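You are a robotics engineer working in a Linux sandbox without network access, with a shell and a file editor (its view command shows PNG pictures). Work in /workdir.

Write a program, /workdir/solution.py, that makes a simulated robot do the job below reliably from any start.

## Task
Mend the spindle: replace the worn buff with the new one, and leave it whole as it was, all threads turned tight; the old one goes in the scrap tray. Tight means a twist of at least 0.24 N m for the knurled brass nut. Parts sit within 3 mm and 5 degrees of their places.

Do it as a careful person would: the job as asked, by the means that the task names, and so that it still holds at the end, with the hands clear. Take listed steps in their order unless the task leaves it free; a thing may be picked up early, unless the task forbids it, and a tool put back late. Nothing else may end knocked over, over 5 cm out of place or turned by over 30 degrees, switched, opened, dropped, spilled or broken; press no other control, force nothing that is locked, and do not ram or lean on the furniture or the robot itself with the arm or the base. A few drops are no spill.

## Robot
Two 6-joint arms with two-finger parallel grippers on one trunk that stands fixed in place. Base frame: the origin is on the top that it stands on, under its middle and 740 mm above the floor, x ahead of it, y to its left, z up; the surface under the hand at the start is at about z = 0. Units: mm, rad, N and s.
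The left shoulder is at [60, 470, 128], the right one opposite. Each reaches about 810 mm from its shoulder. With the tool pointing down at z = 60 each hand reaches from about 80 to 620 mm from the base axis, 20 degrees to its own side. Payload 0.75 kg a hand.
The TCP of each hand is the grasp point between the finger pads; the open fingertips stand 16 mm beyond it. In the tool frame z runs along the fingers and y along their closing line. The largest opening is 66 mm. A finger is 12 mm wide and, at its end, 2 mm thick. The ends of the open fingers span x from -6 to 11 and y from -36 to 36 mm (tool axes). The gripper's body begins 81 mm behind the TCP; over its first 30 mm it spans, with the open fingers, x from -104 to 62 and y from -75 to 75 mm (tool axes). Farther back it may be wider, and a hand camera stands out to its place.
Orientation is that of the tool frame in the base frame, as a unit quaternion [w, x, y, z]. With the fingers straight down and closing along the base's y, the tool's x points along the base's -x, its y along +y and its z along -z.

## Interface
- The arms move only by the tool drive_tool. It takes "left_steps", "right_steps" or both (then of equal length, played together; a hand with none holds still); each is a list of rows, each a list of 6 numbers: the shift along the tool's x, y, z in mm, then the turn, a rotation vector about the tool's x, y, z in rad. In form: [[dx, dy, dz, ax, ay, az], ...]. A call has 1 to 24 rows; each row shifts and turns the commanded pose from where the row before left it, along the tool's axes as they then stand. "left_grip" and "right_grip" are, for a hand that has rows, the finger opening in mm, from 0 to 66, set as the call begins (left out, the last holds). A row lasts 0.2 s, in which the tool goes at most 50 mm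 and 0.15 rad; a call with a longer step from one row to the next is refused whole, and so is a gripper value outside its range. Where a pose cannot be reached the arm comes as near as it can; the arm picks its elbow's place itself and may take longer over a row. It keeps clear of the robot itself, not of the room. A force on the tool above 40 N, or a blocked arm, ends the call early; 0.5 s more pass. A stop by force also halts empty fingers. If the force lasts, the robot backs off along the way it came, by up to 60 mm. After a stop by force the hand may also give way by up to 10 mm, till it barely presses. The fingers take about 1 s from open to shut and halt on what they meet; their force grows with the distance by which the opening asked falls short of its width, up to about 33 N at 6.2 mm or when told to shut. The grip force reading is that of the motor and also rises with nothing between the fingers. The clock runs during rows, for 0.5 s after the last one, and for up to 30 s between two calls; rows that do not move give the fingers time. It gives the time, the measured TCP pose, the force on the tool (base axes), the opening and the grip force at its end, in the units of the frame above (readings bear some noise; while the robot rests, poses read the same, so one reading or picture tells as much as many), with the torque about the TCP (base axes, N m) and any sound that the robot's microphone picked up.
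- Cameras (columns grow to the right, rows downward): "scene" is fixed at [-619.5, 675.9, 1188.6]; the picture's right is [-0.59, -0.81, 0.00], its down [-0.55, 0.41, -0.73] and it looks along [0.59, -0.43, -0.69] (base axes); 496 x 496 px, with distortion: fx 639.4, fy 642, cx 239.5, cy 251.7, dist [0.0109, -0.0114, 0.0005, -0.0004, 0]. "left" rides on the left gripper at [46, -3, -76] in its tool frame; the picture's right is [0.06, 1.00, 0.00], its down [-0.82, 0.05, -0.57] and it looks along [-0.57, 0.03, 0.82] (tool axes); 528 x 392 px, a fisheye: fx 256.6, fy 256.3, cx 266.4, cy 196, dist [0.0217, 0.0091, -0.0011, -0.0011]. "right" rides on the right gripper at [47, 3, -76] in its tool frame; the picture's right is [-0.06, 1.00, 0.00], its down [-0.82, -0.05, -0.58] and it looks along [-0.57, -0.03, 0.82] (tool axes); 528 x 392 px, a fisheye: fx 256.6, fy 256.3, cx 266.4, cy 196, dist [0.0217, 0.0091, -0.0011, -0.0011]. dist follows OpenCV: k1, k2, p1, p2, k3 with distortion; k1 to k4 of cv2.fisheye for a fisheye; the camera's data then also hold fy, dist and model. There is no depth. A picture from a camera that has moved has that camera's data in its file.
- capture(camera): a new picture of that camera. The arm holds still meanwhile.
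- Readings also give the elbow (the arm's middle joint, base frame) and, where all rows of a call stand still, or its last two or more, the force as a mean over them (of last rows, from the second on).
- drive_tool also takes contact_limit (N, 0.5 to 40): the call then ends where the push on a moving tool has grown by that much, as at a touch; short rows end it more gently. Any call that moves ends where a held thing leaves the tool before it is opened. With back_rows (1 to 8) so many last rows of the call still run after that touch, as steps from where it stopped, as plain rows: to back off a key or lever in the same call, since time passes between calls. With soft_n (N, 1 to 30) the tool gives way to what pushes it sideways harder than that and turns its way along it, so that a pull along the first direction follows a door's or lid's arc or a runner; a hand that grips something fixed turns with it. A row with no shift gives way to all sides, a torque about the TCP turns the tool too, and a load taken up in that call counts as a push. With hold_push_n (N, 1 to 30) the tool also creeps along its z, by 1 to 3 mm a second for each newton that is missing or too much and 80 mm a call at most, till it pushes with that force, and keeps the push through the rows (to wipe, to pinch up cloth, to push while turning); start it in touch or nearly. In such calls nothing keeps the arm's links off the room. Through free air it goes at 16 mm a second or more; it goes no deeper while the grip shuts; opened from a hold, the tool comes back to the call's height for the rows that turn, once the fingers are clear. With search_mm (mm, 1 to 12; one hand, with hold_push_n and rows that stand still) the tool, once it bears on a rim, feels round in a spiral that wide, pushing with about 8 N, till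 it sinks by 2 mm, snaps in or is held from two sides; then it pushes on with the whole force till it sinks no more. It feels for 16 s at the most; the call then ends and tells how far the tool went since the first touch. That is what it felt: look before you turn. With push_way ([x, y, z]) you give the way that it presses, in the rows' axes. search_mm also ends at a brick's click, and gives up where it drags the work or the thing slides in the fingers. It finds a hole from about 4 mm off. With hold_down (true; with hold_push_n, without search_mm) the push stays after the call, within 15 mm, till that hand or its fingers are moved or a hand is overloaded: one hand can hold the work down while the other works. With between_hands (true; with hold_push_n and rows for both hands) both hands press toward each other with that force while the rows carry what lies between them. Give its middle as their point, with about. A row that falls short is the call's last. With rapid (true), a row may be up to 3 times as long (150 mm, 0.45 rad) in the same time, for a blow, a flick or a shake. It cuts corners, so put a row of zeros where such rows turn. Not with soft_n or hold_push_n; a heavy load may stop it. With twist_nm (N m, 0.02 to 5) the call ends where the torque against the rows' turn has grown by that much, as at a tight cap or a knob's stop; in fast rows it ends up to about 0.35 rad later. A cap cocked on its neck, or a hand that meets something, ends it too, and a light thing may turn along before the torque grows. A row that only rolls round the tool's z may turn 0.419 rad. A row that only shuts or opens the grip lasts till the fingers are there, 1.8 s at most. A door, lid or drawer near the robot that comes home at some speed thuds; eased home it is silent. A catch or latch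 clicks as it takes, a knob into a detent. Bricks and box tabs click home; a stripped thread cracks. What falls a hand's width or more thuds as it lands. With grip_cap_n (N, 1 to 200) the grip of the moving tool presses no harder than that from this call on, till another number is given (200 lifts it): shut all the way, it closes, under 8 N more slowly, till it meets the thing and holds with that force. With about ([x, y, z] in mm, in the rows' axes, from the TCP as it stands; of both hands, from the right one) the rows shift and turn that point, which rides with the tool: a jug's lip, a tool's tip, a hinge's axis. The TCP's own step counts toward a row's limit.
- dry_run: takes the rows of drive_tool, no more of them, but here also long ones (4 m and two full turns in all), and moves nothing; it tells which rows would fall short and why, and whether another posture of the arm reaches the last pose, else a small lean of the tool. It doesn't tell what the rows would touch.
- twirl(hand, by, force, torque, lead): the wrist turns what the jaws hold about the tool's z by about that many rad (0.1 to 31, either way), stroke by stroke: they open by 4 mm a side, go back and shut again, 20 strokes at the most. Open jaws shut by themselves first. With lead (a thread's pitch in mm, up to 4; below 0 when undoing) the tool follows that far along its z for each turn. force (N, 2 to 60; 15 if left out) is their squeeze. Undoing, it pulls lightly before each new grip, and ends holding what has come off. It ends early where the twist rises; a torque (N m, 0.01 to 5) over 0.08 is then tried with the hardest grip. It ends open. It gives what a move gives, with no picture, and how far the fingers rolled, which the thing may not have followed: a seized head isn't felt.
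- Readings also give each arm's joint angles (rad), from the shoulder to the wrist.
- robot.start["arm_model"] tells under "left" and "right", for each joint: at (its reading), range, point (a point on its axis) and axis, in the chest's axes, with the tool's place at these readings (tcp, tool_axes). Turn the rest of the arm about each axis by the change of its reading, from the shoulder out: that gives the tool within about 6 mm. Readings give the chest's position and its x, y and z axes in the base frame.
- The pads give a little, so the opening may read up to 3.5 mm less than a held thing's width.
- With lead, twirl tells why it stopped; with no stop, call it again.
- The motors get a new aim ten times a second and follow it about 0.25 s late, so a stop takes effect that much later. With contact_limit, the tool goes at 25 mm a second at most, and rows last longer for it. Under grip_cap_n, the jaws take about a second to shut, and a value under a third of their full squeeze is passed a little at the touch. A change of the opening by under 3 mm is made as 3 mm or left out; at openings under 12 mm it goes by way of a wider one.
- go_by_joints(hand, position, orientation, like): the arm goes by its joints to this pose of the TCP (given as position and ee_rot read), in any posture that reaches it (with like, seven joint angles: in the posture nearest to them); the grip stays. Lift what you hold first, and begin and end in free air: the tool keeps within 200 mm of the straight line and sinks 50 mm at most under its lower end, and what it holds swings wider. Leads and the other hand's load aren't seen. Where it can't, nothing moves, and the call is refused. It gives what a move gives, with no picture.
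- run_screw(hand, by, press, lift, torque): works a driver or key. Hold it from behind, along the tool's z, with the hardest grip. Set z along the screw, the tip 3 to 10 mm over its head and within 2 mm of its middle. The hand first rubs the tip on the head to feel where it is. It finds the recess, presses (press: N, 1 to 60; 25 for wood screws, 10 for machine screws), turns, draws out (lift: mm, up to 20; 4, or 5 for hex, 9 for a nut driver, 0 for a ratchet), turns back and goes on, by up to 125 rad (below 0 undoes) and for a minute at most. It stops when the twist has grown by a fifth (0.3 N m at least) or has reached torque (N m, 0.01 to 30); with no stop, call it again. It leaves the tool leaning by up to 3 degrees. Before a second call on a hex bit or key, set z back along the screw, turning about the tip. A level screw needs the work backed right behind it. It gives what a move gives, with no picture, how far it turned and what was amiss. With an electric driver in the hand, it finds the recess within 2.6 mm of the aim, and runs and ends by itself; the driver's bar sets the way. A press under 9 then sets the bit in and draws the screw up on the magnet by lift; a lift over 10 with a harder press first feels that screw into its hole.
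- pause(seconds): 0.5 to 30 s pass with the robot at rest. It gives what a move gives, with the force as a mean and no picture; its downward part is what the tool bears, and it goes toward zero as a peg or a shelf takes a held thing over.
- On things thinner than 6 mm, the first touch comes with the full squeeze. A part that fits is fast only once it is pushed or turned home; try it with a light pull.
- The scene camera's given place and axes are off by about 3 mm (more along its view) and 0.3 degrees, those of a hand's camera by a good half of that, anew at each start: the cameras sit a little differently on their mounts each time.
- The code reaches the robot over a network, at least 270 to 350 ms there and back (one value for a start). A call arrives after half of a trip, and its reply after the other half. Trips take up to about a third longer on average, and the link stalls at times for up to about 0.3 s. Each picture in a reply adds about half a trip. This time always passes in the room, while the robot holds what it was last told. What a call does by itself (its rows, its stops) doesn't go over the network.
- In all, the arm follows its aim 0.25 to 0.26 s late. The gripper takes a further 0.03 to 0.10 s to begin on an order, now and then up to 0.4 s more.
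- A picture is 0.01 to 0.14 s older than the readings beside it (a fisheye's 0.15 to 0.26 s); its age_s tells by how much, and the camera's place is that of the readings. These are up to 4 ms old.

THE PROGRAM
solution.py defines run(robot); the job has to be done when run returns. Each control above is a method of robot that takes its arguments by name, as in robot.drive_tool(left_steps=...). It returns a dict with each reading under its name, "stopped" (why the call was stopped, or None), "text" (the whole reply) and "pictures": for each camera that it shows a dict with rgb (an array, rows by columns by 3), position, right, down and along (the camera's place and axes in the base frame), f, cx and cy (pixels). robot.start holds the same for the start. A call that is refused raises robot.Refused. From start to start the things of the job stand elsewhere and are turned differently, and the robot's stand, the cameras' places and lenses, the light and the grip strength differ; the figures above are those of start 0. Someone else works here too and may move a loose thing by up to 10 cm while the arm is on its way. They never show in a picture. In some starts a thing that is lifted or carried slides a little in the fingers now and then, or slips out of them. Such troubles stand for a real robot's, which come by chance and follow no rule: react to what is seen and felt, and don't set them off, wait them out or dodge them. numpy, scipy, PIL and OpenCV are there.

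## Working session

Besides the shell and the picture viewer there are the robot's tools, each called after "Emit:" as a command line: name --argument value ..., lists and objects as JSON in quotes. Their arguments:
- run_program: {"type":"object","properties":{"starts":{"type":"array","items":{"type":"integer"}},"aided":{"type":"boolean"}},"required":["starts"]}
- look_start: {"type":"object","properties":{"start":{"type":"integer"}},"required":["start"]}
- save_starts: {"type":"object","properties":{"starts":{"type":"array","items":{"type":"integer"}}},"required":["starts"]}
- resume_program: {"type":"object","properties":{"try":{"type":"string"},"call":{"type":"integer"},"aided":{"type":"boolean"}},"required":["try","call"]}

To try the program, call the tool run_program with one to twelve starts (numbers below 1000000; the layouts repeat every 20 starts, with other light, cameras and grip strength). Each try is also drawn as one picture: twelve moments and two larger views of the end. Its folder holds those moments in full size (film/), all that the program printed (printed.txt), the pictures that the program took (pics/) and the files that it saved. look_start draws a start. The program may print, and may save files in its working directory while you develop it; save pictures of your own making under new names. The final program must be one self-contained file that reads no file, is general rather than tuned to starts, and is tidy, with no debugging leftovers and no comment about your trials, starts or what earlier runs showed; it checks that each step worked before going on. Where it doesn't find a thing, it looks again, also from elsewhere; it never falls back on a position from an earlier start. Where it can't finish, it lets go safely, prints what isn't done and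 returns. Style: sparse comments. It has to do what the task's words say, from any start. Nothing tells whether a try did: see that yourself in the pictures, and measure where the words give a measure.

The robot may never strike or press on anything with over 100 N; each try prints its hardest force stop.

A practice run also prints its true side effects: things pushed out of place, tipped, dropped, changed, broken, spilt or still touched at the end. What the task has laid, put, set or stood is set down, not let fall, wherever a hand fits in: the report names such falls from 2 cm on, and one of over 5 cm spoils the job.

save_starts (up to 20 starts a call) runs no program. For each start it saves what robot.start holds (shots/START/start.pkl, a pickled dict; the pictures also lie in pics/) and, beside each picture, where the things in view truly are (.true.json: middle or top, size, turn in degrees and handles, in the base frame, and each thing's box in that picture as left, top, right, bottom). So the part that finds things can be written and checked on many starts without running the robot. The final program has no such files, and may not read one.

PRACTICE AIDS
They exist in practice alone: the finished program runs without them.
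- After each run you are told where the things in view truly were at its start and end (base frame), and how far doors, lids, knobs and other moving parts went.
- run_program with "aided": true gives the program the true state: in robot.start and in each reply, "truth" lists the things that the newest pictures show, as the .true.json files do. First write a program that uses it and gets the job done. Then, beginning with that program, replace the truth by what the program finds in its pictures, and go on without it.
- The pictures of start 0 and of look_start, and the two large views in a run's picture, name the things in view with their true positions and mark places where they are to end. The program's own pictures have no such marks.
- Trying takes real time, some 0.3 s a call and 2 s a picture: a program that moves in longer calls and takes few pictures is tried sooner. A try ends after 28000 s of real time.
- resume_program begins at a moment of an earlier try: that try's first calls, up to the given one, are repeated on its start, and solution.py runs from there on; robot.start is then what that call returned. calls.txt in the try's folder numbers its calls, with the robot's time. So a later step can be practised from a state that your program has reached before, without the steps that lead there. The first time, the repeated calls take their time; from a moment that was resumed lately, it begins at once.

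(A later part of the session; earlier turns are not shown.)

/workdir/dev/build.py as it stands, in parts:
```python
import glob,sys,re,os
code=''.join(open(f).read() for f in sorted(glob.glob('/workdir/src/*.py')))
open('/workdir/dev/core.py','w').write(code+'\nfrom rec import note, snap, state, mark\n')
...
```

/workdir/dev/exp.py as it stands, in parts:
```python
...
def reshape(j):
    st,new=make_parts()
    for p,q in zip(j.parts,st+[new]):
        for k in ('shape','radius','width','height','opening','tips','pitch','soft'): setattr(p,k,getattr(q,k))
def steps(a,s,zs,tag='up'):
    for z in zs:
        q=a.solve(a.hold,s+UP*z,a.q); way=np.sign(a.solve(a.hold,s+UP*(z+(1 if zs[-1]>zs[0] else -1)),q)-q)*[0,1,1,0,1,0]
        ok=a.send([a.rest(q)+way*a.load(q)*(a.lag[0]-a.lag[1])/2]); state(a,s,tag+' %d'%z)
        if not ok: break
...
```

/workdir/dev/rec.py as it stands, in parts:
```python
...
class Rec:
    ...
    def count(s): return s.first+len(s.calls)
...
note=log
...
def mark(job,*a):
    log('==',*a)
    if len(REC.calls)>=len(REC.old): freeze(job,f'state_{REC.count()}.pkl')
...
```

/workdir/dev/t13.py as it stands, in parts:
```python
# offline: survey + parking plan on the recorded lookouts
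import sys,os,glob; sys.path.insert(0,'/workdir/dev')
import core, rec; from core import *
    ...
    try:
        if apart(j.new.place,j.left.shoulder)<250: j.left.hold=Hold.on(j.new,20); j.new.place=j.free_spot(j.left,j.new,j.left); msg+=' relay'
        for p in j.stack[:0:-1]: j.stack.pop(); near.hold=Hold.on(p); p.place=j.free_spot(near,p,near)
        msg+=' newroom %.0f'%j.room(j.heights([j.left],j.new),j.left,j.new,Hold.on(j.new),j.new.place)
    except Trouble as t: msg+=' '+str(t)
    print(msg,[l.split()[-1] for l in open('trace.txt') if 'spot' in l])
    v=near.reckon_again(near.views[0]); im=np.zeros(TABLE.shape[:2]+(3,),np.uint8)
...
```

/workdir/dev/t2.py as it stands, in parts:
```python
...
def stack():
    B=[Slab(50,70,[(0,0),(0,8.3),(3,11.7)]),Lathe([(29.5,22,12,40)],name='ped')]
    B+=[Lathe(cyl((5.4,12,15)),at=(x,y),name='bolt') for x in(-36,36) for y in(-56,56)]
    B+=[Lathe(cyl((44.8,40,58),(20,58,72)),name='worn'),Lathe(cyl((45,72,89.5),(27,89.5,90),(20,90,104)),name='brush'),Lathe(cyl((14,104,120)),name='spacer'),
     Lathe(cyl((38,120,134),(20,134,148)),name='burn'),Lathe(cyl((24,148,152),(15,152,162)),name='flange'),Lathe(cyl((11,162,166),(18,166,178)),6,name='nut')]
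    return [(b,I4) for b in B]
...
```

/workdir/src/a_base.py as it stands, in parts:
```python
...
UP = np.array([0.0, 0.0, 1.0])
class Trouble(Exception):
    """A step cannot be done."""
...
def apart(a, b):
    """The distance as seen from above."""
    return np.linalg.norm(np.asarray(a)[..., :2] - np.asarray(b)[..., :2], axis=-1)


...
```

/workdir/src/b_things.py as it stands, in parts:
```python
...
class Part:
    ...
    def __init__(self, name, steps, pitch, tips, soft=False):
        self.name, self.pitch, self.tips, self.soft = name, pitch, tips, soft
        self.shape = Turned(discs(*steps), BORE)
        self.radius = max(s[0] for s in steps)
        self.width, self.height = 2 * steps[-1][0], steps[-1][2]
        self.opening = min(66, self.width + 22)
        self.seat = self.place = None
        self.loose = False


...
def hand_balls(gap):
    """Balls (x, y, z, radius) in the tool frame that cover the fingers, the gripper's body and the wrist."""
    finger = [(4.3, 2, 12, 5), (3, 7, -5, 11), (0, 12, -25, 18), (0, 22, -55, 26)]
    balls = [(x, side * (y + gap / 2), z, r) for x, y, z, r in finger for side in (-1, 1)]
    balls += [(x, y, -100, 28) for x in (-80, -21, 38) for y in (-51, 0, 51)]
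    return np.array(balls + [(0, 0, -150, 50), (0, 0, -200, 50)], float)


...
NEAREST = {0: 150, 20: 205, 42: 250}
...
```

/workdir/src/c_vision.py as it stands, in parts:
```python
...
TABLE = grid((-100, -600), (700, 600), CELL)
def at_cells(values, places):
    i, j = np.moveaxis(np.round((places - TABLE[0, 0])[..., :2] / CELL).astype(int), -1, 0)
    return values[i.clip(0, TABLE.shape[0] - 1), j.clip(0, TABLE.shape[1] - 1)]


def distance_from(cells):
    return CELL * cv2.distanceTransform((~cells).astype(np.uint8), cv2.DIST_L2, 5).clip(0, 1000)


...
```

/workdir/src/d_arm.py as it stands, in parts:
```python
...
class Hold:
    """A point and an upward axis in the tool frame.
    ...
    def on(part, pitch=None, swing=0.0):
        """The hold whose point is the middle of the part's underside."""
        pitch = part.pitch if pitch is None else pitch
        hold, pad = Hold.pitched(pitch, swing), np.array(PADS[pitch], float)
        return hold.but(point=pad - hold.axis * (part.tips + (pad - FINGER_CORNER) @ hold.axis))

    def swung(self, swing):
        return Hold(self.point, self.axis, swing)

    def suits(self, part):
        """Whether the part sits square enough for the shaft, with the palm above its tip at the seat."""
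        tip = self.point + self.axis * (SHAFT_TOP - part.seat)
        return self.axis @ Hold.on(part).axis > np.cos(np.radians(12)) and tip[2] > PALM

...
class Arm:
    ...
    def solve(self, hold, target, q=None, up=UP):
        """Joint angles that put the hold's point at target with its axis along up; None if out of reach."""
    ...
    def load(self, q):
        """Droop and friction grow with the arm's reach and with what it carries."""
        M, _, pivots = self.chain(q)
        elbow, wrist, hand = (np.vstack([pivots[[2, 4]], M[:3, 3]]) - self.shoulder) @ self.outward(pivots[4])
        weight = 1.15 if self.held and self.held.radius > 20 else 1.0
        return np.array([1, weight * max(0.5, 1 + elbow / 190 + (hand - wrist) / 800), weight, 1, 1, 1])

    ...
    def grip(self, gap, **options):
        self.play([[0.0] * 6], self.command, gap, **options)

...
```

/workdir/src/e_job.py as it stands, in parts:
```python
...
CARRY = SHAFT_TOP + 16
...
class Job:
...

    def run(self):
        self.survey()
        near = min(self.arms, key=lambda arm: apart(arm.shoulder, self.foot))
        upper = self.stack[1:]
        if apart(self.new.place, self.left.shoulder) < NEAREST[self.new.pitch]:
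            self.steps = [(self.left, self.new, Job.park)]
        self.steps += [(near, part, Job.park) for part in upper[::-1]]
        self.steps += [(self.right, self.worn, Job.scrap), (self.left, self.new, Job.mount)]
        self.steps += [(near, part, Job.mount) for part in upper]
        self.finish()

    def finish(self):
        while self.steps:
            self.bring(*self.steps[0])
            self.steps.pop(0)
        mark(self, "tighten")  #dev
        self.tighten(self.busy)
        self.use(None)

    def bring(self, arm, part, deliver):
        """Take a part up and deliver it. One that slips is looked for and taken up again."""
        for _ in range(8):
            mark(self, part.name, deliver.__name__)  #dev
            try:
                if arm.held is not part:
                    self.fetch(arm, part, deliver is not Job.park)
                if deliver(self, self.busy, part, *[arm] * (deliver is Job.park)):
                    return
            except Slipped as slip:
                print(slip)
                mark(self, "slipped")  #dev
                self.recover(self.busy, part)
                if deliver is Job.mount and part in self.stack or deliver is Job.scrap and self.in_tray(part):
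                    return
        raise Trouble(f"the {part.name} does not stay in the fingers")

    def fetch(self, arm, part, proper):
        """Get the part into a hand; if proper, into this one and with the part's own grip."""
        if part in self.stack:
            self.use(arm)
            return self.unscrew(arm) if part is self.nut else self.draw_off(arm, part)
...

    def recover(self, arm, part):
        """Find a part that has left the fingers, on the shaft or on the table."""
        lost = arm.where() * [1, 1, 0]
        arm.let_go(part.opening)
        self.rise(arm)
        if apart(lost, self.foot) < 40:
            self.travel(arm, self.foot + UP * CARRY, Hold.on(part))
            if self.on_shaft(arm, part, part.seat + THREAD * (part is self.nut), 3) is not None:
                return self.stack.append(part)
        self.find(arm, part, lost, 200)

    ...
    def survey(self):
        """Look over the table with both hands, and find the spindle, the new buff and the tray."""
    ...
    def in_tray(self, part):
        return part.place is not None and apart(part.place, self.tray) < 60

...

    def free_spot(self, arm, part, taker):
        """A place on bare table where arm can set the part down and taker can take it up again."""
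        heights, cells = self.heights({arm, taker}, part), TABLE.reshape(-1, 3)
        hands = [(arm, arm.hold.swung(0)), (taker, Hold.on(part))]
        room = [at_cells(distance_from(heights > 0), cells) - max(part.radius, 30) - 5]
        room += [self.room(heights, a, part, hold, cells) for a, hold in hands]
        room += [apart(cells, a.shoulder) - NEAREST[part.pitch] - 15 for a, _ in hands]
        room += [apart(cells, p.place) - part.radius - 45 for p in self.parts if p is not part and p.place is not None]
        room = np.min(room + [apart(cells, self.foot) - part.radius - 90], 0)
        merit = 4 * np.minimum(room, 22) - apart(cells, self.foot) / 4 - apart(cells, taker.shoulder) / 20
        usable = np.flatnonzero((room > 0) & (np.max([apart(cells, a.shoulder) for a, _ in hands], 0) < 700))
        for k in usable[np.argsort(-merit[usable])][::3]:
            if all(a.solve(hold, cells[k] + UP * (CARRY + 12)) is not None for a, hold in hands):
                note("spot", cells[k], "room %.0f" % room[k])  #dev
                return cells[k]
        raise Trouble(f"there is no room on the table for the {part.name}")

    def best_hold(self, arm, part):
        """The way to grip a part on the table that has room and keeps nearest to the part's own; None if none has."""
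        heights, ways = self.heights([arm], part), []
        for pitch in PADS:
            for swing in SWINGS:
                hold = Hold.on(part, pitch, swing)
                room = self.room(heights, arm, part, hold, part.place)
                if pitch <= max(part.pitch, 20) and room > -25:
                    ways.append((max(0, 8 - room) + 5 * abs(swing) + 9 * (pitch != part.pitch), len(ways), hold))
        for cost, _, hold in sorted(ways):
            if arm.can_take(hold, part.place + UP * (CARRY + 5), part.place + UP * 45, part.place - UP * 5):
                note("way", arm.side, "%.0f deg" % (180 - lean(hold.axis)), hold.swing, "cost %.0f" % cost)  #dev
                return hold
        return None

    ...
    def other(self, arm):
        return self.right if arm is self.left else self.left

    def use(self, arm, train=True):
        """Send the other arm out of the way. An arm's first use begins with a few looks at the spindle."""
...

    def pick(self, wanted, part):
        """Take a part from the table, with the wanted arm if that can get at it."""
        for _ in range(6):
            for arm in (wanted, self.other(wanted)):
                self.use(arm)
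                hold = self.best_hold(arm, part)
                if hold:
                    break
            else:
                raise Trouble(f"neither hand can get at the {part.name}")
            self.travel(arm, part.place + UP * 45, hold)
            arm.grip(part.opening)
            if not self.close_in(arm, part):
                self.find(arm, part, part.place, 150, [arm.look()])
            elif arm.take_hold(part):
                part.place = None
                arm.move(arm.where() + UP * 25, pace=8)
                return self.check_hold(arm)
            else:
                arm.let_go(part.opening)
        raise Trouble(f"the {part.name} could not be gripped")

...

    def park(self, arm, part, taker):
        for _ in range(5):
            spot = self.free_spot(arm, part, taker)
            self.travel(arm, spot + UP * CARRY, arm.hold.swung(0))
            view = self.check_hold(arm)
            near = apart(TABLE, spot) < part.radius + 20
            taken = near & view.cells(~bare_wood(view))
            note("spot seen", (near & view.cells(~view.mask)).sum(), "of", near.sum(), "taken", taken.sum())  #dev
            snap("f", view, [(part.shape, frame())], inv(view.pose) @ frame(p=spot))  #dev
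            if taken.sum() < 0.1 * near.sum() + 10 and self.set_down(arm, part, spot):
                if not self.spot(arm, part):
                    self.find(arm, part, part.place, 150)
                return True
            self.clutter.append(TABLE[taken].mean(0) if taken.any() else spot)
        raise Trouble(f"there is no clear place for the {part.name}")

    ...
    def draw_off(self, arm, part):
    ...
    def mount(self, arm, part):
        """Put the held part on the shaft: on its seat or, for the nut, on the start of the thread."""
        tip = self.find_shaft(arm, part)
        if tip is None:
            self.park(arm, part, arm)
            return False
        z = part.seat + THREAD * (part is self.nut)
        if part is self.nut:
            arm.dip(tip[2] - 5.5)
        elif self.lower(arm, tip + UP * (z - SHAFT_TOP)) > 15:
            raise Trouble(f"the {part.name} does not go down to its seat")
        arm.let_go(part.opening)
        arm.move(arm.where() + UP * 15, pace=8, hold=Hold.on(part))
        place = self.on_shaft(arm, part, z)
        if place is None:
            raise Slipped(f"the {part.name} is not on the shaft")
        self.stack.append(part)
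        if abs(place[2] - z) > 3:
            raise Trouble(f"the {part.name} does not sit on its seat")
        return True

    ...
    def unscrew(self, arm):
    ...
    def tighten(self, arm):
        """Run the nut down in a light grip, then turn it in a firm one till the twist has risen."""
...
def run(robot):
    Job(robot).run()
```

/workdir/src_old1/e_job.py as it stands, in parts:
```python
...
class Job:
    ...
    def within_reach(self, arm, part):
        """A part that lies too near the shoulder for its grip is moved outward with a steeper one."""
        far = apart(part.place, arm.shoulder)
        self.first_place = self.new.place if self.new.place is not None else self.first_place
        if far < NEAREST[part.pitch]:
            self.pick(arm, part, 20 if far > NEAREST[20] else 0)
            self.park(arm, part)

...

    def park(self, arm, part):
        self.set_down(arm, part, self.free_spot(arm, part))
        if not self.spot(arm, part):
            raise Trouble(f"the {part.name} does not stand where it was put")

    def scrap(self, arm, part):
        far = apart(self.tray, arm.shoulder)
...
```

View /workdir/view/a.png

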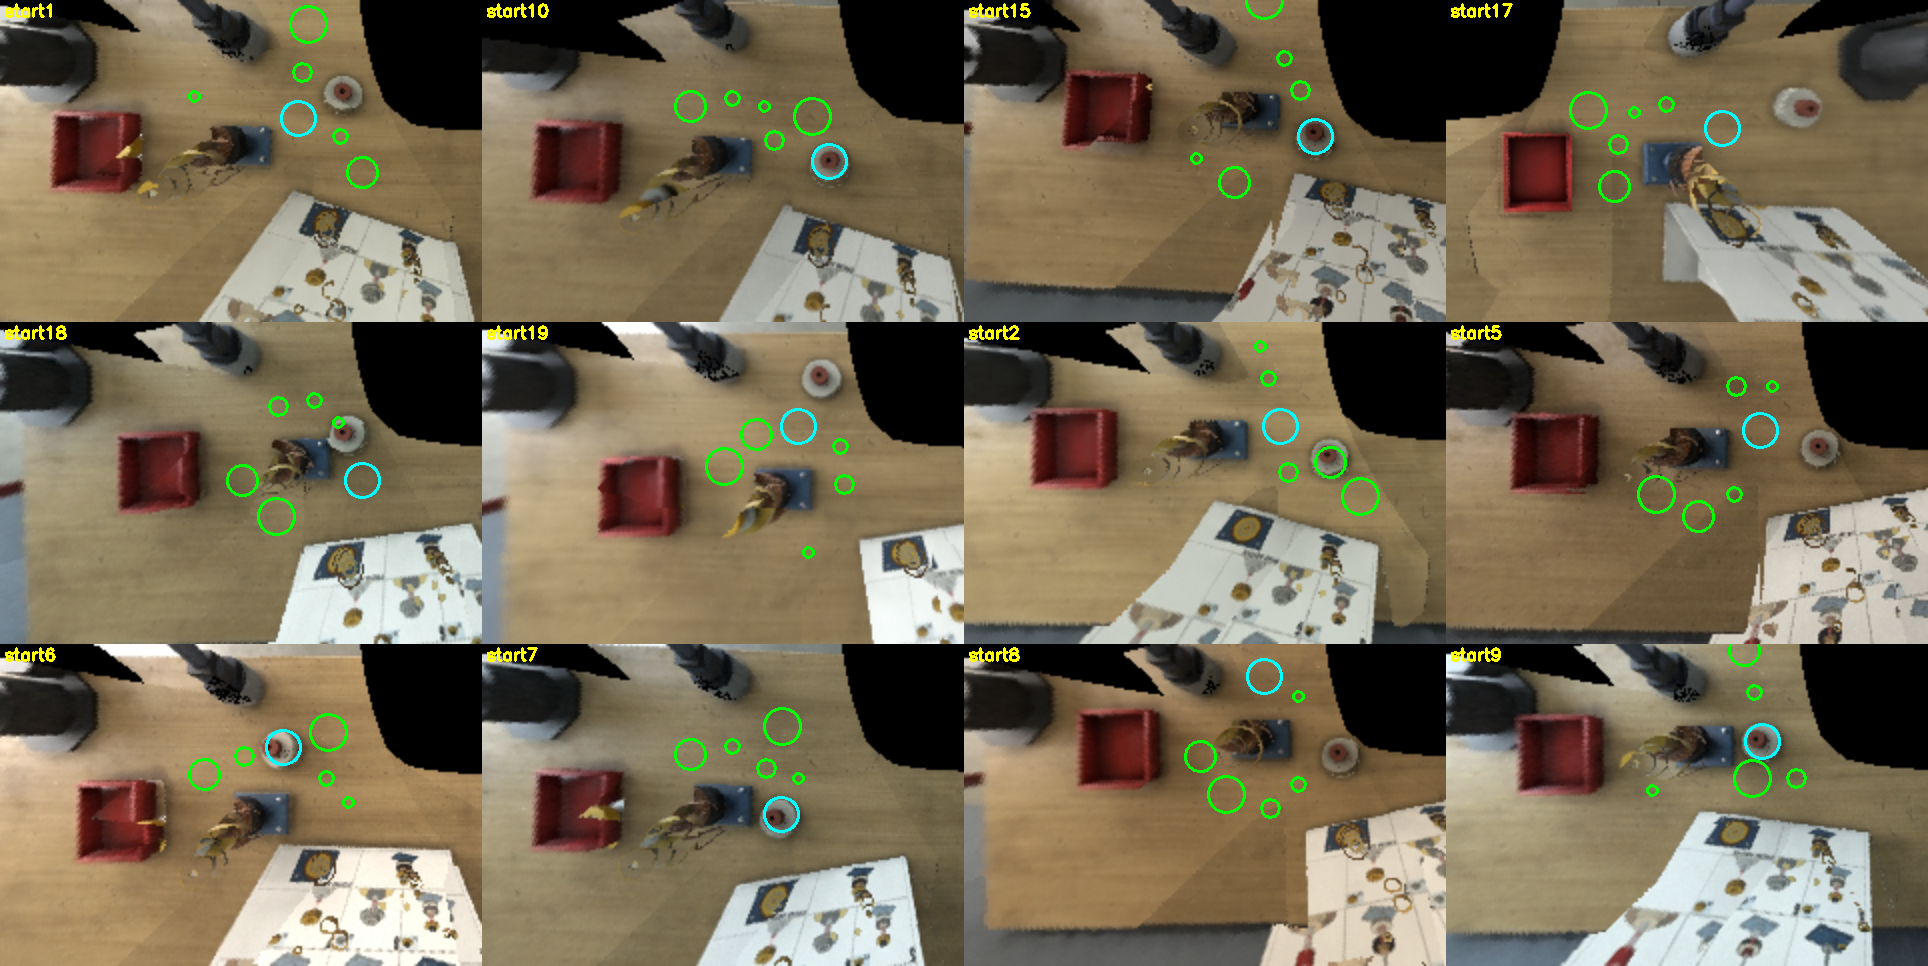

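```bash
cd /workdir && cat > dev/sub.py <<'E'
A,B,C,D,J=['/workdir/src/'+n for n in ('a_base.py','b_things.py','c_vision.py','d_arm.py','e_job.py')]
def sub(f,a,b):
    s=open(f).read(); assert s.count(a)==1,(f,a,s.count(a)); open(f,'w').write(s.replace(a,b))
def swap(f,start,end,new):
    s=open(f).read(); assert s.count(start)==1,(start,s.count(start)); i=s.index(start); k=s.index(end,i+len(start)); open(f,'w').write(s[:i]+new+s[k:])
E
python3 - <<'E'
import sys; sys.path.insert(0,'/workdir/dev')
from sub import *
sub(B,"[(0, 0, -150, 50), (0, 0, -200, 50)]","[(0, 0, z, 50) for z in (-150, -200, -250)]")
sub(B,"self.seat = self.place = None","self.seat = self.place = self.arm = None")
swap(J,"    def run(self):","    def recover(",'''    def run(self):
        self.survey()
        self.new.arm, self.worn.arm = self.arms
        upper = self.stack[1:]
        if apart(self.new.place, self.left.shoulder) < NEAREST[self.new.pitch]:
            self.steps = [(Job.park, self.new)]
        self.steps += [(Job.park, part) for part in upper[::-1]] + [(Job.scrap, self.worn)]
        self.steps += [(Job.mount, part) for part in [self.new] + upper]
        self.finish()

    def finish(self):
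        while self.steps:
            self.bring(*self.steps[0])
            self.steps.pop(0)
        mark(self, "tighten")  #dev
        self.tighten(self.nut.arm)
        self.use(None)

    def bring(self, deliver, part):
        """Take a part up and deliver it. One that slips is looked for and taken up again."""
        part.arm = part.arm or self.arm_for(part)
        for _ in range(8):
            mark(self, part.name, deliver.__name__, part.arm.side)  #dev
            try:
                self.fetch(part, deliver is not Job.park)
                if deliver(self, self.busy, part):
                    return
            except Slipped as slip:
                print(slip)
                mark(self, "slipped")  #dev
                self.recover(self.busy, part)
                if deliver is Job.mount and part in self.stack or deliver is Job.scrap and self.in_tray(part):
                    return
        raise Trouble(f"the {part.name} does not stay in the fingers")

    def arm_for(self, part):
        """The arm nearer the spindle, unless the other one reaches it well and has more room for the part."""
        near, far = sorted(self.arms, key=lambda arm: apart(arm.shoulder, self.foot))
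        if apart(far.shoulder, self.foot) > 580:
            return near
        return max((near, far), key=lambda arm: min(self.free_spot(part, (arm, Hold.on(part)))[1], 18))

    def fetch(self, part, proper):
        """Get the part into a hand; if proper, into its own arm's and with its own grip."""
        if part.arm.held is part:  #dev
            return  #dev
        if part in self.stack:
            self.use(part.arm)
            return self.unscrew(part.arm) if part is self.nut else self.draw_off(part.arm, part)
        for _ in range(4):
            self.pick(part)
            if not proper or self.busy is part.arm and part.arm.hold.suits(part):
                return
            self.park(self.busy, part)
        raise Trouble(f"there is no good grip on the {part.name}")

''')
swap(J,"    def free_spot(","    def best_hold(",'''    def free_spot(self, part, *hands):
        """A place on bare table that each of these arms can serve with its hold, and the room there."""
        heights, cells = self.heights({arm for arm, _ in hands}, part), TABLE.reshape(-1, 3)
        far = np.array([apart(cells, arm.shoulder) for arm, _ in hands])
        room = [at_cells(distance_from(heights > 0), cells) - max(part.radius, 30) - 5]
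        room += [self.room(heights, arm, part, hold, cells) for arm, hold in hands]
        room += [apart(cells, p.place) - part.radius - 45 for p in self.parts if p is not part and p.place is not None]
        room += [far.min(0) - NEAREST[part.pitch] - 15, apart(cells, self.foot) - part.radius - 90, cells[:, 0]]
        room = np.min(room, 0)
        merit = 4 * np.minimum(room, 22) - apart(cells, self.foot) / 4 - far[-1] / 20
        usable = np.flatnonzero((room > 0) & (far.max(0) < 680))
        for k in usable[np.argsort(-merit[usable])][::3]:
            if all(arm.solve(hold, cells[k] + UP * (CARRY + 12)) is not None for arm, hold in hands):
                note("spot", hands[0][0].side, cells[k], "room %.0f" % room[k])  #dev
                return cells[k], room[k]
        return None, 0

''')
sub(J,'''    def pick(self, wanted, part):
        """Take a part from the table, with the wanted arm if that can get at it."""
        for _ in range(6):
            for arm in (wanted, self.other(wanted)):''','''    def pick(self, part):
        """Take a part from the table, with its own arm if that can get at it."""
        for _ in range(6):
            for arm in (part.arm, self.other(part.arm)):''')
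sub(J,'''    def park(self, arm, part, taker):
        for _ in range(5):
            spot = self.free_spot(arm, part, taker)
''','''    def park(self, arm, part):
        for _ in range(5):
            spot, _ = self.free_spot(part, (arm, arm.hold.swung(0)), (part.arm, Hold.on(part)))
            if spot is None:
                break
''')
sub(J,"self.park(arm, part, arm)","self.park(arm, part)")
sub('/workdir/dev/t13.py',"j.left.hold=Hold.on(j.new,20); j.new.place=j.free_spot(j.left,j.new,j.left)","j.new.place=j.free_spot(j.new,(j.left,Hold.on(j.new,20)),(j.left,Hold.on(j.new)))[0]")
sub('/workdir/dev/t13.py',"for p in j.stack[:0:-1]: j.stack.pop(); near.hold=Hold.on(p); p.place=j.free_spot(near,p,near)","for p in j.stack[:0:-1]: a=j.arm_for(p); j.stack.pop(); p.place,rm=j.free_spot(p,(a,Hold.on(p))); msg+=' %s%.0f'%(a.side[0],rm)")
sub('/workdir/dev/t13.py',",[l.split()[-1] for l in open('trace.txt') if 'spot' in l]","")
E
python3 dev/build.py && time python3 dev/t13.py
```

```text
start1 left foot 7 buff 9 tray 9 scene 5 relay l22 l22 l14 l22 l24 newroom 35
start10 left foot 17 buff 8 tray 5 scene 12 l22 l22 l22 l23 l22 newroom 29
start15 left foot 26 buff 8 tray 5 scene 27 l22 l19 l24 l22 l18 newroom 54
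start17 right foot 10 buff 14 tray 4 scene None relay r22 r23 r22 r22 r23 newroom 82
start18 left foot 19 buff 6 tray 5 scene 4 relay l22 l21 l24 l22 l23 newroom 38
start19 left foot 6 buff 4 tray 9 scene 7 relay l22 l22 l22 l22 l23 newroom 54
start2 left foot 18 buff 1 tray 17 scene 9 relay l22 l22 l25 r22 l24 newroom 71
start5 left foot 16 buff 4 tray 13 scene 5 relay l22 l22 l22 l22 l24 newroom 71
start6 left foot 14 buff 4 tray 9 scene 12 l25 l23 l25 l22 l25 newroom 59
start7 left foot 10 buff 2 tray 5 scene 5 l22 l25 l22 l23 l22 newroom 47
start8 left foot 21 buff 5 tray 6 scene None relay l23 l23 l22 l17 l25 newroom 25
start9 left foot 6 buff 3 tray 6 scene 10 l20 l22 r23 r23 r23 newroom 60
real	0m55.365s
user	0m55.256s
sys	0m0.288s
```

Emit:
run_program --starts '[0,1,2,3,5,6,9,17]' --aided true

```text
start 0: the program ran to its end; ended at 392 s after 193 calls; force stops 0; side effects: none; picture: runs/021_start0/film.png
truly, at the start (base frame, mm): buff middle [104.0, 108.0, 16.0], turned -61.0 degrees; round horsehair brush middle [260.0, 0.0, 88.0], turned -90.0 degrees; felt burnisher middle [260.0, 0.0, 134.0], turned -90.0 degrees; clamping flange middle [260.0, 0.0, 155.0], turned -90.0 degrees; knurled brass nut middle [260.0, 0.0, 170.0], turned -90.0 degrees; worn buff middle [260.0, 0.0, 56.0], turned -90.0 degrees; scrap tray top [270.0, -330.0, 4.0], turned -90.0 degrees; leaflet middle [445.0, 340.0, 133.0], turned -86.0 degrees; scrap tray middle [270.0, -330.0, 18.0], turned -90.0 degrees
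truly, at the end (base frame, mm): buff middle [104.0, 108.0, 16.0], turned -61.0 degrees; round horsehair brush middle [93.0, -159.0, 16.0], turned -73.0 degrees; spindle spacer middle [138.0, -49.0, 8.0], turned -78.0 degrees; felt burnisher middle [406.0, -54.0, 14.0], turned -107.0 degrees; clamping flange middle [203.0, -122.0, 7.0], turned -90.0 degrees; knurled brass nut middle [338.0, -133.0, 8.0], turned 164.0 degrees; worn buff middle [269.0, -328.0, 20.0], turned -122.0 degrees; scrap tray top [270.0, -330.0, 4.0], turned -90.0 degrees; leaflet middle [445.0, 340.0, 133.0], turned -86.0 degrees; scrap tray middle [270.0, -330.0, 18.0], turned -90.0 degrees
FAILED Trouble('the scrap tray was not found')

start 1: the program ran to its end; ended at 462 s after 219 calls; force stops 0; side effects: none; picture: runs/021_start1/film.png
truly, at the start (base frame, mm): buff middle [123.0, 247.0, 16.0], turned -32.0 degrees; round horsehair brush middle [260.0, 0.0, 88.0], turned -90.0 degrees; felt burnisher middle [260.0, 0.0, 134.0], turned -90.0 degrees; clamping flange middle [260.0, 0.0, 155.0], turned -90.0 degrees; knurled brass nut middle [260.0, 0.0, 170.0], turned -90.0 degrees; worn buff middle [260.0, 0.0, 56.0], turned -90.0 degrees; scrap tray top [270.0, -330.0, 4.0], turned -90.0 degrees; scrap tray middle [270.0, -330.0, 18.0], turned -90.0 degrees; leaflet middle [518.0, 300.0, 133.0], turned -106.0 degrees
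truly, at the end (base frame, mm): buff middle [199.0, 143.0, 16.0], turned -25.0 degrees; round horsehair brush middle [189.0, -138.0, 16.0], turned -90.0 degrees; spindle spacer middle [140.0, 46.0, 8.0], turned -101.0 degrees; felt burnisher middle [302.0, 274.0, 14.0], turned -60.0 degrees; clamping flange middle [83.0, 136.0, 7.0], turned -107.0 degrees; knurled brass nut middle [197.0, 243.0, 8.0], turned -168.0 degrees; worn buff middle [276.0, -334.0, 20.0], turned -126.0 degrees; scrap tray top [270.0, -330.0, 4.0], turned -90.0 degrees; leaflet middle [518.0, 300.0, 133.0], turned -106.0 degrees; scrap tray middle [270.0, -330.0, 18.0], turned -90.0 degrees
FAILED Trouble('the scrap tray was not found')

start 2: the program ran to its end; ended at 461 s after 225 calls; force stops 0; side effects: none; picture: runs/021_start2/film.png
truly, at the start (base frame, mm): buff middle [248.0, 323.0, 16.0], turned -81.0 degrees; round horsehair brush middle [210.0, 50.0, 88.0], turned -90.0 degrees; felt burnisher middle [210.0, 50.0, 134.0], turned -90.0 degrees; clamping flange middle [210.0, 50.0, 155.0], turned -90.0 degrees; knurled brass nut middle [210.0, 50.0, 170.0], turned -90.0 degrees; worn buff middle [210.0, 50.0, 56.0], turned -90.0 degrees; scrap tray top [220.0, -280.0, 4.0], turned -90.0 degrees; leaflet middle [503.0, 218.0, 133.0], turned -105.0 degrees; scrap tray middle [220.0, -280.0, 18.0], turned -90.0 degrees
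truly, at the end (base frame, mm): buff middle [164.0, 198.0, 16.0], turned -113.0 degrees; round horsehair brush middle [152.0, -100.0, 16.0], turned -102.0 degrees; spindle spacer middle [276.0, 171.0, 8.0], turned -80.0 degrees; felt burnisher middle [301.0, 359.0, 14.0], turned -47.0 degrees; clamping flange middle [61.0, 135.0, 7.0], turned -113.0 degrees; knurled brass nut middle [267.0, 261.0, 8.0], turned -159.0 degrees; worn buff middle [212.0, -272.0, 20.0], turned -109.0 degrees; scrap tray top [220.0, -280.0, 4.0], turned -90.0 degrees; leaflet middle [503.0, 218.0, 133.0], turned -105.0 degrees; scrap tray middle [220.0, -280.0, 18.0], turned -90.0 degrees
FAILED Trouble('the scrap tray was not found')

start 3: the program ran to its end; ended at 451 s after 219 calls; force stops 0; side effects: none; picture: runs/021_start3/film.png
truly, at the start (base frame, mm): buff middle [171.0, 326.0, 16.0], turned -114.0 degrees; round horsehair brush middle [260.0, 100.0, 88.0], turned -90.0 degrees; spindle spacer middle [260.0, 100.0, 112.0], turned -90.0 degrees; felt burnisher middle [260.0, 100.0, 134.0], turned -90.0 degrees; clamping flange middle [260.0, 100.0, 155.0], turned -90.0 degrees; knurled brass nut middle [260.0, 100.0, 170.0], turned -90.0 degrees; worn buff middle [260.0, 100.0, 56.0], turned -90.0 degrees; scrap tray top [270.0, -230.0, 4.0], turned -90.0 degrees; leaflet middle [452.0, 461.0, 133.0], turned -105.0 degrees; scrap tray middle [270.0, -230.0, 18.0], turned -90.0 degrees
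truly, at the end (base frame, mm): buff middle [115.0, 158.0, 16.0], turned -146.0 degrees; round horsehair brush middle [124.0, 53.0, 16.0], turned -102.0 degrees; spindle spacer middle [406.0, 7.0, 8.0], turned -79.0 degrees; felt burnisher middle [160.0, -44.0, 14.0], turned -103.0 degrees; clamping flange middle [438.0, 113.0, 7.0], turned -66.0 degrees; knurled brass nut middle [189.0, 257.0, 8.0], turned -170.0 degrees; worn buff middle [283.0, -233.0, 20.0], turned -112.0 degrees; scrap tray top [270.0, -230.0, 4.0], turned -90.0 degrees; leaflet middle [452.0, 461.0, 133.0], turned -105.0 degrees; scrap tray middle [270.0, -230.0, 18.0], turned -90.0 degrees
FAILED Trouble('the scrap tray was not found')

start 5: the program ran to its end; ended at 273 s after 142 calls; force stops 7, the hardest at 52 N; side effects: wp felt is still touched; picture: runs/021_start5/film.png
truly, at the start (base frame, mm): buff middle [204.0, 346.0, 16.0], turned -75.0 degrees; round horsehair brush middle [210.0, 50.0, 88.0], turned -90.0 degrees; felt burnisher middle [210.0, 50.0, 134.0], turned -90.0 degrees; clamping flange middle [210.0, 50.0, 155.0], turned -90.0 degrees; knurled brass nut middle [210.0, 50.0, 170.0], turned -90.0 degrees; worn buff middle [210.0, 50.0, 56.0], turned -90.0 degrees; scrap tray top [220.0, -280.0, 4.0], turned -90.0 degrees; scrap tray middle [220.0, -280.0, 18.0], turned -90.0 degrees; leaflet middle [431.0, 445.0, 133.0], turned -79.0 degrees
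truly, at the end (base frame, mm): buff middle [141.0, 194.0, 16.0], turned -107.0 degrees; round horsehair brush middle [210.0, 50.0, 88.0], turned -90.0 degrees; spindle spacer middle [210.0, 50.0, 112.0], turned -90.0 degrees; felt burnisher middle [210.0, 50.0, 150.0], turned -91.0 degrees; clamping flange middle [270.0, 186.0, 7.0], turned -76.0 degrees; knurled brass nut middle [334.0, 124.0, 8.0], turned -162.0 degrees; worn buff middle [210.0, 50.0, 56.0], turned -90.0 degrees; scrap tray top [220.0, -280.0, 4.0], turned -90.0 degrees; scrap tray middle [220.0, -280.0, 18.0], turned -90.0 degrees
FAILED Trouble('the burnisher does not come off')

start 6: the program ran to its end; ended at 433 s after 204 calls; force stops 0; side effects: none; picture: runs/021_start6/film.png
truly, at the start (base frame, mm): buff middle [154.0, 94.0, 16.0], turned -57.0 degrees; round horsehair brush middle [310.0, 50.0, 88.0], turned -90.0 degrees; felt burnisher middle [310.0, 50.0, 134.0], turned -90.0 degrees; clamping flange middle [310.0, 50.0, 155.0], turned -90.0 degrees; knurled brass nut middle [310.0, 50.0, 170.0], turned -90.0 degrees; worn buff middle [310.0, 50.0, 56.0], turned -90.0 degrees; scrap tray top [320.0, -280.0, 4.0], turned -90.0 degrees; scrap tray middle [320.0, -280.0, 18.0], turned -90.0 degrees; leaflet middle [489.0, 301.0, 133.0], turned -92.0 degrees
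truly, at the end (base frame, mm): buff middle [154.0, 94.0, 16.0], turned -57.0 degrees; round horsehair brush middle [33.0, 130.0, 16.0], turned -124.0 degrees; spindle spacer middle [287.0, 266.0, 8.0], turned -72.0 degrees; felt burnisher middle [122.0, 203.0, 14.0], turned -105.0 degrees; clamping flange middle [174.0, -2.0, 7.0], turned -106.0 degrees; knurled brass nut middle [232.0, 206.0, 8.0], turned 146.0 degrees; worn buff middle [328.0, -278.0, 20.0], turned -120.0 degrees; scrap tray top [322.0, -278.0, 4.0], turned -90.0 degrees; leaflet middle [489.0, 301.0, 133.0], turned -92.0 degrees; scrap tray middle [322.0, -278.0, 18.0], turned -90.0 degrees
FAILED Trouble('the scrap tray was not found')

start 9: the program ran to its end; ended at 300 s after 151 calls; force stops 5, the hardest at 57 N; side effects: none; picture: runs/021_start9/film.png
truly, at the start (base frame, mm): buff middle [150.0, 192.0, 16.0], turned -58.0 degrees; round horsehair brush middle [160.0, 50.0, 88.0], turned -90.0 degrees; felt burnisher middle [160.0, 50.0, 134.0], turned -90.0 degrees; clamping flange middle [160.0, 50.0, 155.0], turned -90.0 degrees; knurled brass nut middle [160.0, 50.0, 170.0], turned -90.0 degrees; worn buff middle [160.0, 50.0, 56.0], turned -90.0 degrees; scrap tray top [170.0, -280.0, 4.0], turned -90.0 degrees; leaflet middle [443.0, 231.0, 133.0], turned -98.0 degrees; scrap tray middle [170.0, -280.0, 18.0], turned -90.0 degrees
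truly, at the end (base frame, mm): buff middle [150.0, 192.0, 16.0], turned -58.0 degrees; round horsehair brush middle [160.0, 50.0, 88.0], turned -90.0 degrees; felt burnisher middle [160.0, 50.0, 134.0], turned -99.0 degrees; clamping flange middle [242.0, 278.0, 7.0], turned -68.0 degrees; knurled brass nut middle [31.0, 176.0, 8.0], turned 153.0 degrees; worn buff middle [160.0, 50.0, 56.0], turned -90.0 degrees; scrap tray top [170.0, -280.0, 4.0], turned -90.0 degrees; leaflet middle [443.0, 231.0, 133.0], turned -98.0 degrees; scrap tray middle [170.0, -280.0, 18.0], turned -90.0 degrees
the burnisher is no longer in the fingers
FAILED Trouble('the burnisher was not found')

start 17: the program ran to its end; ended at 462 s after 227 calls; force stops 0; side effects: none; picture: runs/021_start17/film.png
truly, at the start (base frame, mm): buff middle [175.0, 252.0, 16.0], turned 124.0 degrees; round horsehair brush middle [310.0, -50.0, 88.0], turned -90.0 degrees; felt burnisher middle [310.0, -50.0, 134.0], turned -90.0 degrees; clamping flange middle [310.0, -50.0, 155.0], turned -90.0 degrees; knurled brass nut middle [310.0, -50.0, 170.0], turned -90.0 degrees; worn buff middle [310.0, -50.0, 56.0], turned -90.0 degrees; scrap tray top [320.0, -380.0, 4.0], turned -90.0 degrees; scrap tray middle [320.0, -380.0, 18.0], turned -90.0 degrees
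truly, at the end (base frame, mm): buff middle [227.0, 80.0, 16.0], turned 119.0 degrees; round horsehair brush middle [443.0, -179.0, 16.0], turned -120.0 degrees; spindle spacer middle [148.0, -135.0, 8.0], turned -79.0 degrees; felt burnisher middle [333.0, -196.0, 14.0], turned -105.0 degrees; clamping flange middle [233.0, -162.0, 7.0], turned -96.0 degrees; knurled brass nut middle [164.0, -54.0, 8.0], turned -170.0 degrees; worn buff middle [323.0, -379.0, 20.0], turned -132.0 degrees; scrap tray top [321.0, -380.0, 4.0], turned -90.0 degrees; scrap tray middle [321.0, -380.0, 18.0], turned -90.0 degrees; leaflet middle [512.0, 142.0, 133.0], turned -93.0 degrees
FAILED Trouble('the scrap tray was not found')
```

```bash
cd /workdir && for s in 0 6; do awk '/== worn/,0' runs/021_start$s/trace.txt | cut -c1-200 | tail -14; done; for s in 5 9; do echo; awk '/== burnisher/,0' runs/021_start$s/trace.txt | grep -v confirm | cut -c1-210 | head -24; done; grep -h "^\[.*#" runs/021_start{0,1,2,3,6,17}/trace.txt | grep -v dry_run | cut -c1-200 | head
```

```text
[152 311s] == worn buff scrap right
[157 321s] sight 0.81/115 [ 0.21  0.79 -0.03] q45 [0.01 0.68] 0
[159 325s] sight 0.85/490 [ 0.04 -0.6   0.52] q45 [0.01 0.27] 0
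[161 330s] at [-0.71 -0.46 -0.3 ] tilt [0.  0.1] gap 62.3 F [ 1.  1. -0.] M [-0.03  0.07 -0.01] q6 0.04
[164 339s] lifted [ -0.52  -0.7  194.35] tilt [-0.5 -0.1] gap 36.0 F [-0. -1. -0.] M [0.   0.02 0.03] q6 0.04
[165 339s] held worn buff 0.72/261 [-0.19 -0.14  0.31] [ 0.27  0.42 -0.24] gap 36.0
[166 339s]   # dry_run None ['every row is in reach']
[169 347s] tray 562 before 955 strays 0 swing 0.0
[171 350s] held worn buff 0.71/261 [-0.05 -0.01 -0.12] [-0.03  0.01  0.03] gap 36.0
[172 353s] lowered [-1.08  0.29 -0.23] tilt [0.3 0.2] gap 36.0 F [ 0.  0. -4.] M [ 0.03 -0.05  0.03] q6 0.12
[176 358s] confirm worn buff 0.89/242 wood 0.60 [ 0.83 -0.78  0.05] z 3.8 tilt 0.2 tone [-0.54 -0.11  0.27]
[177 358s] in tray 0.40
[192 391s] FAILED Trouble('the scrap tray was not found') [('run', 1511), ('run', 948), ('finish', 952), ('bring', 965), ('scrap', 1336), ('check_scrap', 1349), ('find_tray', 1048)]
[167 358s] sight 0.82/121 [-0.45  0.26  1.02] q45 [-0.    0.74] 0
[169 362s] sight 0.85/495 [-0.07 -1.57  0.35] q45 [0.01 0.36] 0
[170 365s] at [-0.5  -0.71 -0.64] tilt [0.3 0. ] gap 61.9 F [ 1.  0. -0.] M [0.01 0.06 0.  ] q6 -0.05
[173 374s] lifted [ -1.23   1.12 187.36] tilt [ 0.7 -0.1] gap 36.0 F [ 3. -0. -0.] M [ 0.01  0.06 -0.02] q6 -0.06
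[174 374s] held worn buff 0.73/258 [-1.14 -0.04  0.19] [ 0.09  0.05 -0.08] gap 36.0
[175 374s]   # dry_run None ['every row is in reach']
[178 382s] tray 620 before 1024 strays 0 swing 0.0
[180 385s] held worn buff 0.70/258 [-0.09  0.05 -0.04] [-0.05 -0.09  0.04] gap 36.0
[181 389s] lowered [ 0.19 -0.7   2.12] tilt [-0.4  0.1] gap 36.0 F [-1.  1.  2.] M [0.05 0.11 0.08] q6 -0.05
[182 390s] lowered [3.65 0.86 2.06] tilt [-0.7  0.1] gap 36.0 F [1. 0. 0.] M [ 0.05  0.06 -0.02] q6 0.01
[183 393s] lowered [ 3.76 -0.26  1.86] tilt [-1. -0.] gap 36.0 F [-2. -0.  4.] M [ 0.1  -0.27 -0.01] q6 -0.02
[187 398s] confirm worn buff 0.85/252 wood 0.60 [-2.06  3.39  0.56] z 6.4 tilt 0.9 tone [-0.52 -0.12  0.28]
[188 398s] in tray 0.40
[203 432s] FAILED Trouble('the scrap tray was not found') [('run', 1511), ('run', 948), ('finish', 952), ('bring', 965), ('scrap', 1336), ('check_scrap', 1349), ('find_tray', 1048)]

[114 232s] == burnisher park left
[119 241s] sight 0.93/381 [ 0.16 -0.27 -0.1 ] q45 [-0.01  1.16] 0
[121 244s] sight 0.92/459 [-0.    1.04 -0.35] q45 [-0.    0.99] 0
[124 251s] at [-0.58 -0.05 -0.65] tilt [0.1 0.1] gap 62.1 F [-2.  1. -2.] M [ 0.01 -0.04  0.07] q6 0.01
[125 253s]   # drive_tool stopped in row 1 (left hand): the held thing left the tool; the commanded pose is now the  []
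[127 256s]   # drive_tool stopped in row 6 (left hand): the force on the tool passed its limit at 52 N (the readings []
[128 257s] lifted [ -2.67  -0.42 123.1 ] tilt [1.9 0. ] gap 33.9 F [ 2.  0. -4.] M [-0.33 -0.07 -0.04] q6 0.00
[129 258s]   # drive_tool stopped in row 3 (left hand): the force on the tool passed its limit at 52 N (the readings []
[131 261s]   # drive_tool stopped in row 3 (left hand): the force on the tool passed its limit at 46 N (the readings []
[133 263s]   # drive_tool stopped in row 3 (left hand): the force on the tool passed its limit at 48 N (the readings []
[135 264s] held burnisher 0.85/239 [-3.6   0.09  0.27] [ 0.08 -3.54 -0.03] gap 33.9
[136 266s]   # drive_tool stopped in row 3 (left hand): the force on the tool passed its limit at 48 N (the readings []
[138 269s]   # drive_tool stopped in row 3 (left hand): the force on the tool passed its limit at 50 N (the readings []
[140 271s]   # drive_tool stopped in row 3 (left hand): the force on the tool passed its limit at 48 N (the readings []
[141 272s] FAILED Trouble('the burnisher does not come off') [('run', 1511), ('run', 948), ('finish', 952), ('bring', 964), ('fetch', 988), ('draw_off', 1378)]

[89 189s] == burnisher park left
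[94 199s] sight 0.80/368 [ 0.13  0.36 -0.04] q45 [0.03 1.18] 0
[96 202s] sight 0.80/467 [-0.66  0.6  -0.6 ] q45 [0.03 1.01] 0
[97 205s] at [-0.13  0.35 -0.58] tilt [0.1 0. ] gap 62.1 F [-3.  0. -1.] M [-0.01 -0.06 -0.03] q6 0.00
[98 207s]   # drive_tool stopped in row 1 (left hand): the held thing left the tool; the commanded pose is now the  []
[100 211s]   # drive_tool stopped in row 9 (left hand): the force on the tool passed its limit at 47 N (the readings []
[101 212s] lifted [ -3.69  -0.2  136.76] tilt [3.6 0. ] gap 33.5 F [-1.  0.  1.] M [-0.01  0.04  0.03] q6 -0.01
[102 213s]   # drive_tool stopped in row 4 (left hand): the force on the tool passed its limit at 55 N (the readings []
[104 216s]   # drive_tool stopped in row 4 (left hand): the force on the tool passed its limit at 57 N (the readings []
[106 218s]   # drive_tool stopped in row 4 (left hand): the force on the tool passed its limit at 47 N (the readings []
[108 219s] held burnisher 0.81/244 [-4.18  0.01  5.62] [ 0.12 -4.71 -0.04] gap 33.8
[109 222s]   # drive_tool stopped in row 4 (left hand): the force on the tool passed its limit at 50 N (the readings []
[111 225s] spot left [230. 160.   0.] room 5
[113 228s] held burnisher 0.12/245 [ 0.68  0.01 -0.55] [-0.22  2.31  0.07] gap 35.6
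[113 228s] == slipped
[132 265s] sight 0.62/1018 [ 0.38 -0.91 -0.6 ] q45 [0.01 1.6 ] 8
[134 269s] sight 0.66/1021 [-1.97 -0.19  3.  ] q45 [-0.01  0.54] 8
[136 272s] sight 0.51/913 [0.34 0.1  1.06] q45 [0.01 1.2 ] 30
[150 298s] FAILED Trouble('the burnisher was not found') [('run', 1511), ('run', 948), ('finish', 952), ('bring', 970), ('recover', 1005), ('find', 1077)]
[122 254s]   # drive_tool stopped in row 1 (left hand): the held thing left the tool; the commanded pose is now the  []
```

```bash
cd /workdir && python3 - <<'E'
import pickle,glob,numpy as np
for f in ['021_start5','021_start9','021_start0','021_start1','021_start2','021_start3','021_start6','021_start17']:
    s,c=pickle.load(open(f'/workdir/runs/{f}/calls.pkl','rb'))
    for i,(n,k,r) in enumerate(c):
        for side in ('left','right'):
            if abs(k.get(side+'_grip',0)-35.2)<.01:
                print(f,i,[(n2[:5],r2.get(side+'_finger_gap'),r2.get(side+'_gripper_force'),(r2.get('stopped') or '')[:4]) for n2,k2,r2 in c[i:i+6] if n2!='capture'])
E
grep -h "held burn" runs/021_start{0,1,2,3,6,17}/trace.txt | cut -c1-120
```

```text
021_start5 124 [('drive', 33.9, 26.5, 'stop'), ('go_by', 33.9, 26.2, ''), ('drive', 33.9, 25.7, 'stop'), ('go_by', 33.9, 26.2, ''), ('drive', 33.9, 26.3, 'stop'), ('go_by', 33.6, 25.7, '')]
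021_start9 97 [('drive', 34.8, 30.2, 'stop'), ('go_by', 34.8, 30.5, ''), ('drive', 33.5, 26.6, 'stop'), ('go_by', 33.5, 26.8, ''), ('drive', 33.5, 26.7, 'stop'), ('go_by', 33.8, 26.4, '')]
021_start0 99 [('drive', 36.0, 2.3, ''), ('drive', 35.7, 2.4, ''), ('drive', 35.7, 1.4, ''), ('drive', 35.7, 1.8, '')]
021_start1 117 [('drive', 36.1, 2.7, ''), ('drive', 35.8, 1.8, ''), ('drive', 35.8, 2.1, ''), ('drive', 35.8, 1.2, '')]
021_start2 121 [('drive', 35.1, 3.3, 'stop'), ('go_by', 35.1, 3.1, ''), ('drive', 34.8, 3.1, ''), ('drive', 34.8, 3.2, '')]
021_start3 120 [('drive', 36.1, 2.3, ''), ('drive', 35.6, 2.0, ''), ('drive', 35.6, 2.1, ''), ('drive', 35.6, 1.7, '')]
021_start6 102 [('drive', 36.0, 5.3, ''), ('drive', 35.4, 3.7, ''), ('drive', 35.4, 4.0, ''), ('drive', 35.4, 4.0, '')]
021_start17 134 [('drive', 35.8, 5.9, ''), ('drive', 35.4, 3.7, ''), ('drive', 35.4, 4.4, ''), ('drive', 35.4, 3.8, '')]
[102 213s] held burnisher 0.96/239 [ 0.59  0.07 -0.6 ] [-0.21  0.23  0.08] gap 35.7
[104 217s] held burnisher 0.92/262 [ 1.03 -0.11  4.69] [ 0.3  -1.64 -0.1 ] gap 35.7
[106 223s] held burnisher 0.92/262 [ 0.11  0.04 -0.06] [-0.06  0.26  0.02] gap 35.7
[120 258s] held burnisher 0.93/239 [ 0.49 -0.02  0.42] [ 0.32  0.18 -0.12] gap 35.8
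[122 264s] held burnisher 0.94/241 [0.06 0.01 0.08] [-0.01  0.2   0.01] gap 35.8
[124 269s] held burnisher 0.94/266 [ 2.05 -0.02  5.62] [-0.11 -0.68  0.04] gap 35.8
[125 259s] held burnisher 0.92/255 [0.46 0.01 3.73] [ 0.2  -1.38 -0.07] gap 34.8
[127 265s] held burnisher 0.92/256 [ 0.11 -0.    0.05] [ 0.07  0.35 -0.02] gap 34.8
[129 271s] held burnisher 0.94/256 [ 0.04 -0.06 -0.11] [ 0.12  0.04 -0.04] gap 34.8
[123 255s] held burnisher 0.95/249 [-0.09  0.33  0.39] [-0.29 -1.98  0.11] gap 35.6
[125 259s] held burnisher 0.94/248 [ 0.    0.12 -0.02] [-0.31 -0.01  0.1 ] gap 35.6
[127 264s] held burnisher 0.84/249 [-0.11  0.02  0.13] [-0.05 -0.2   0.02] gap 35.6
[105 225s] held burnisher 0.67/245 [-1.73 -0.13  3.78] [ 0.42 -1.36 -0.15] gap 35.4
[107 230s] held burnisher 0.71/245 [-0.03 -0.04  0.08] [ 0.16  0.02 -0.05] gap 35.4
[109 236s] held burnisher 0.66/245 [ 0.15  0.13 -0.19] [-0.38  0.12  0.13] gap 35.4
[137 286s] held burnisher 0.61/239 [-0.38  0.8   0.72] [-1.24 -0.48  0.45] gap 35.4
[139 290s] held burnisher 0.68/236 [-0.1  -0.31  0.41] [ 0.32  0.1  -0.12] gap 35.4
[141 296s] held burnisher 0.68/239 [-0.62 -0.64  0.8 ] [ 1.07 -0.87 -0.36] gap 35.4
```

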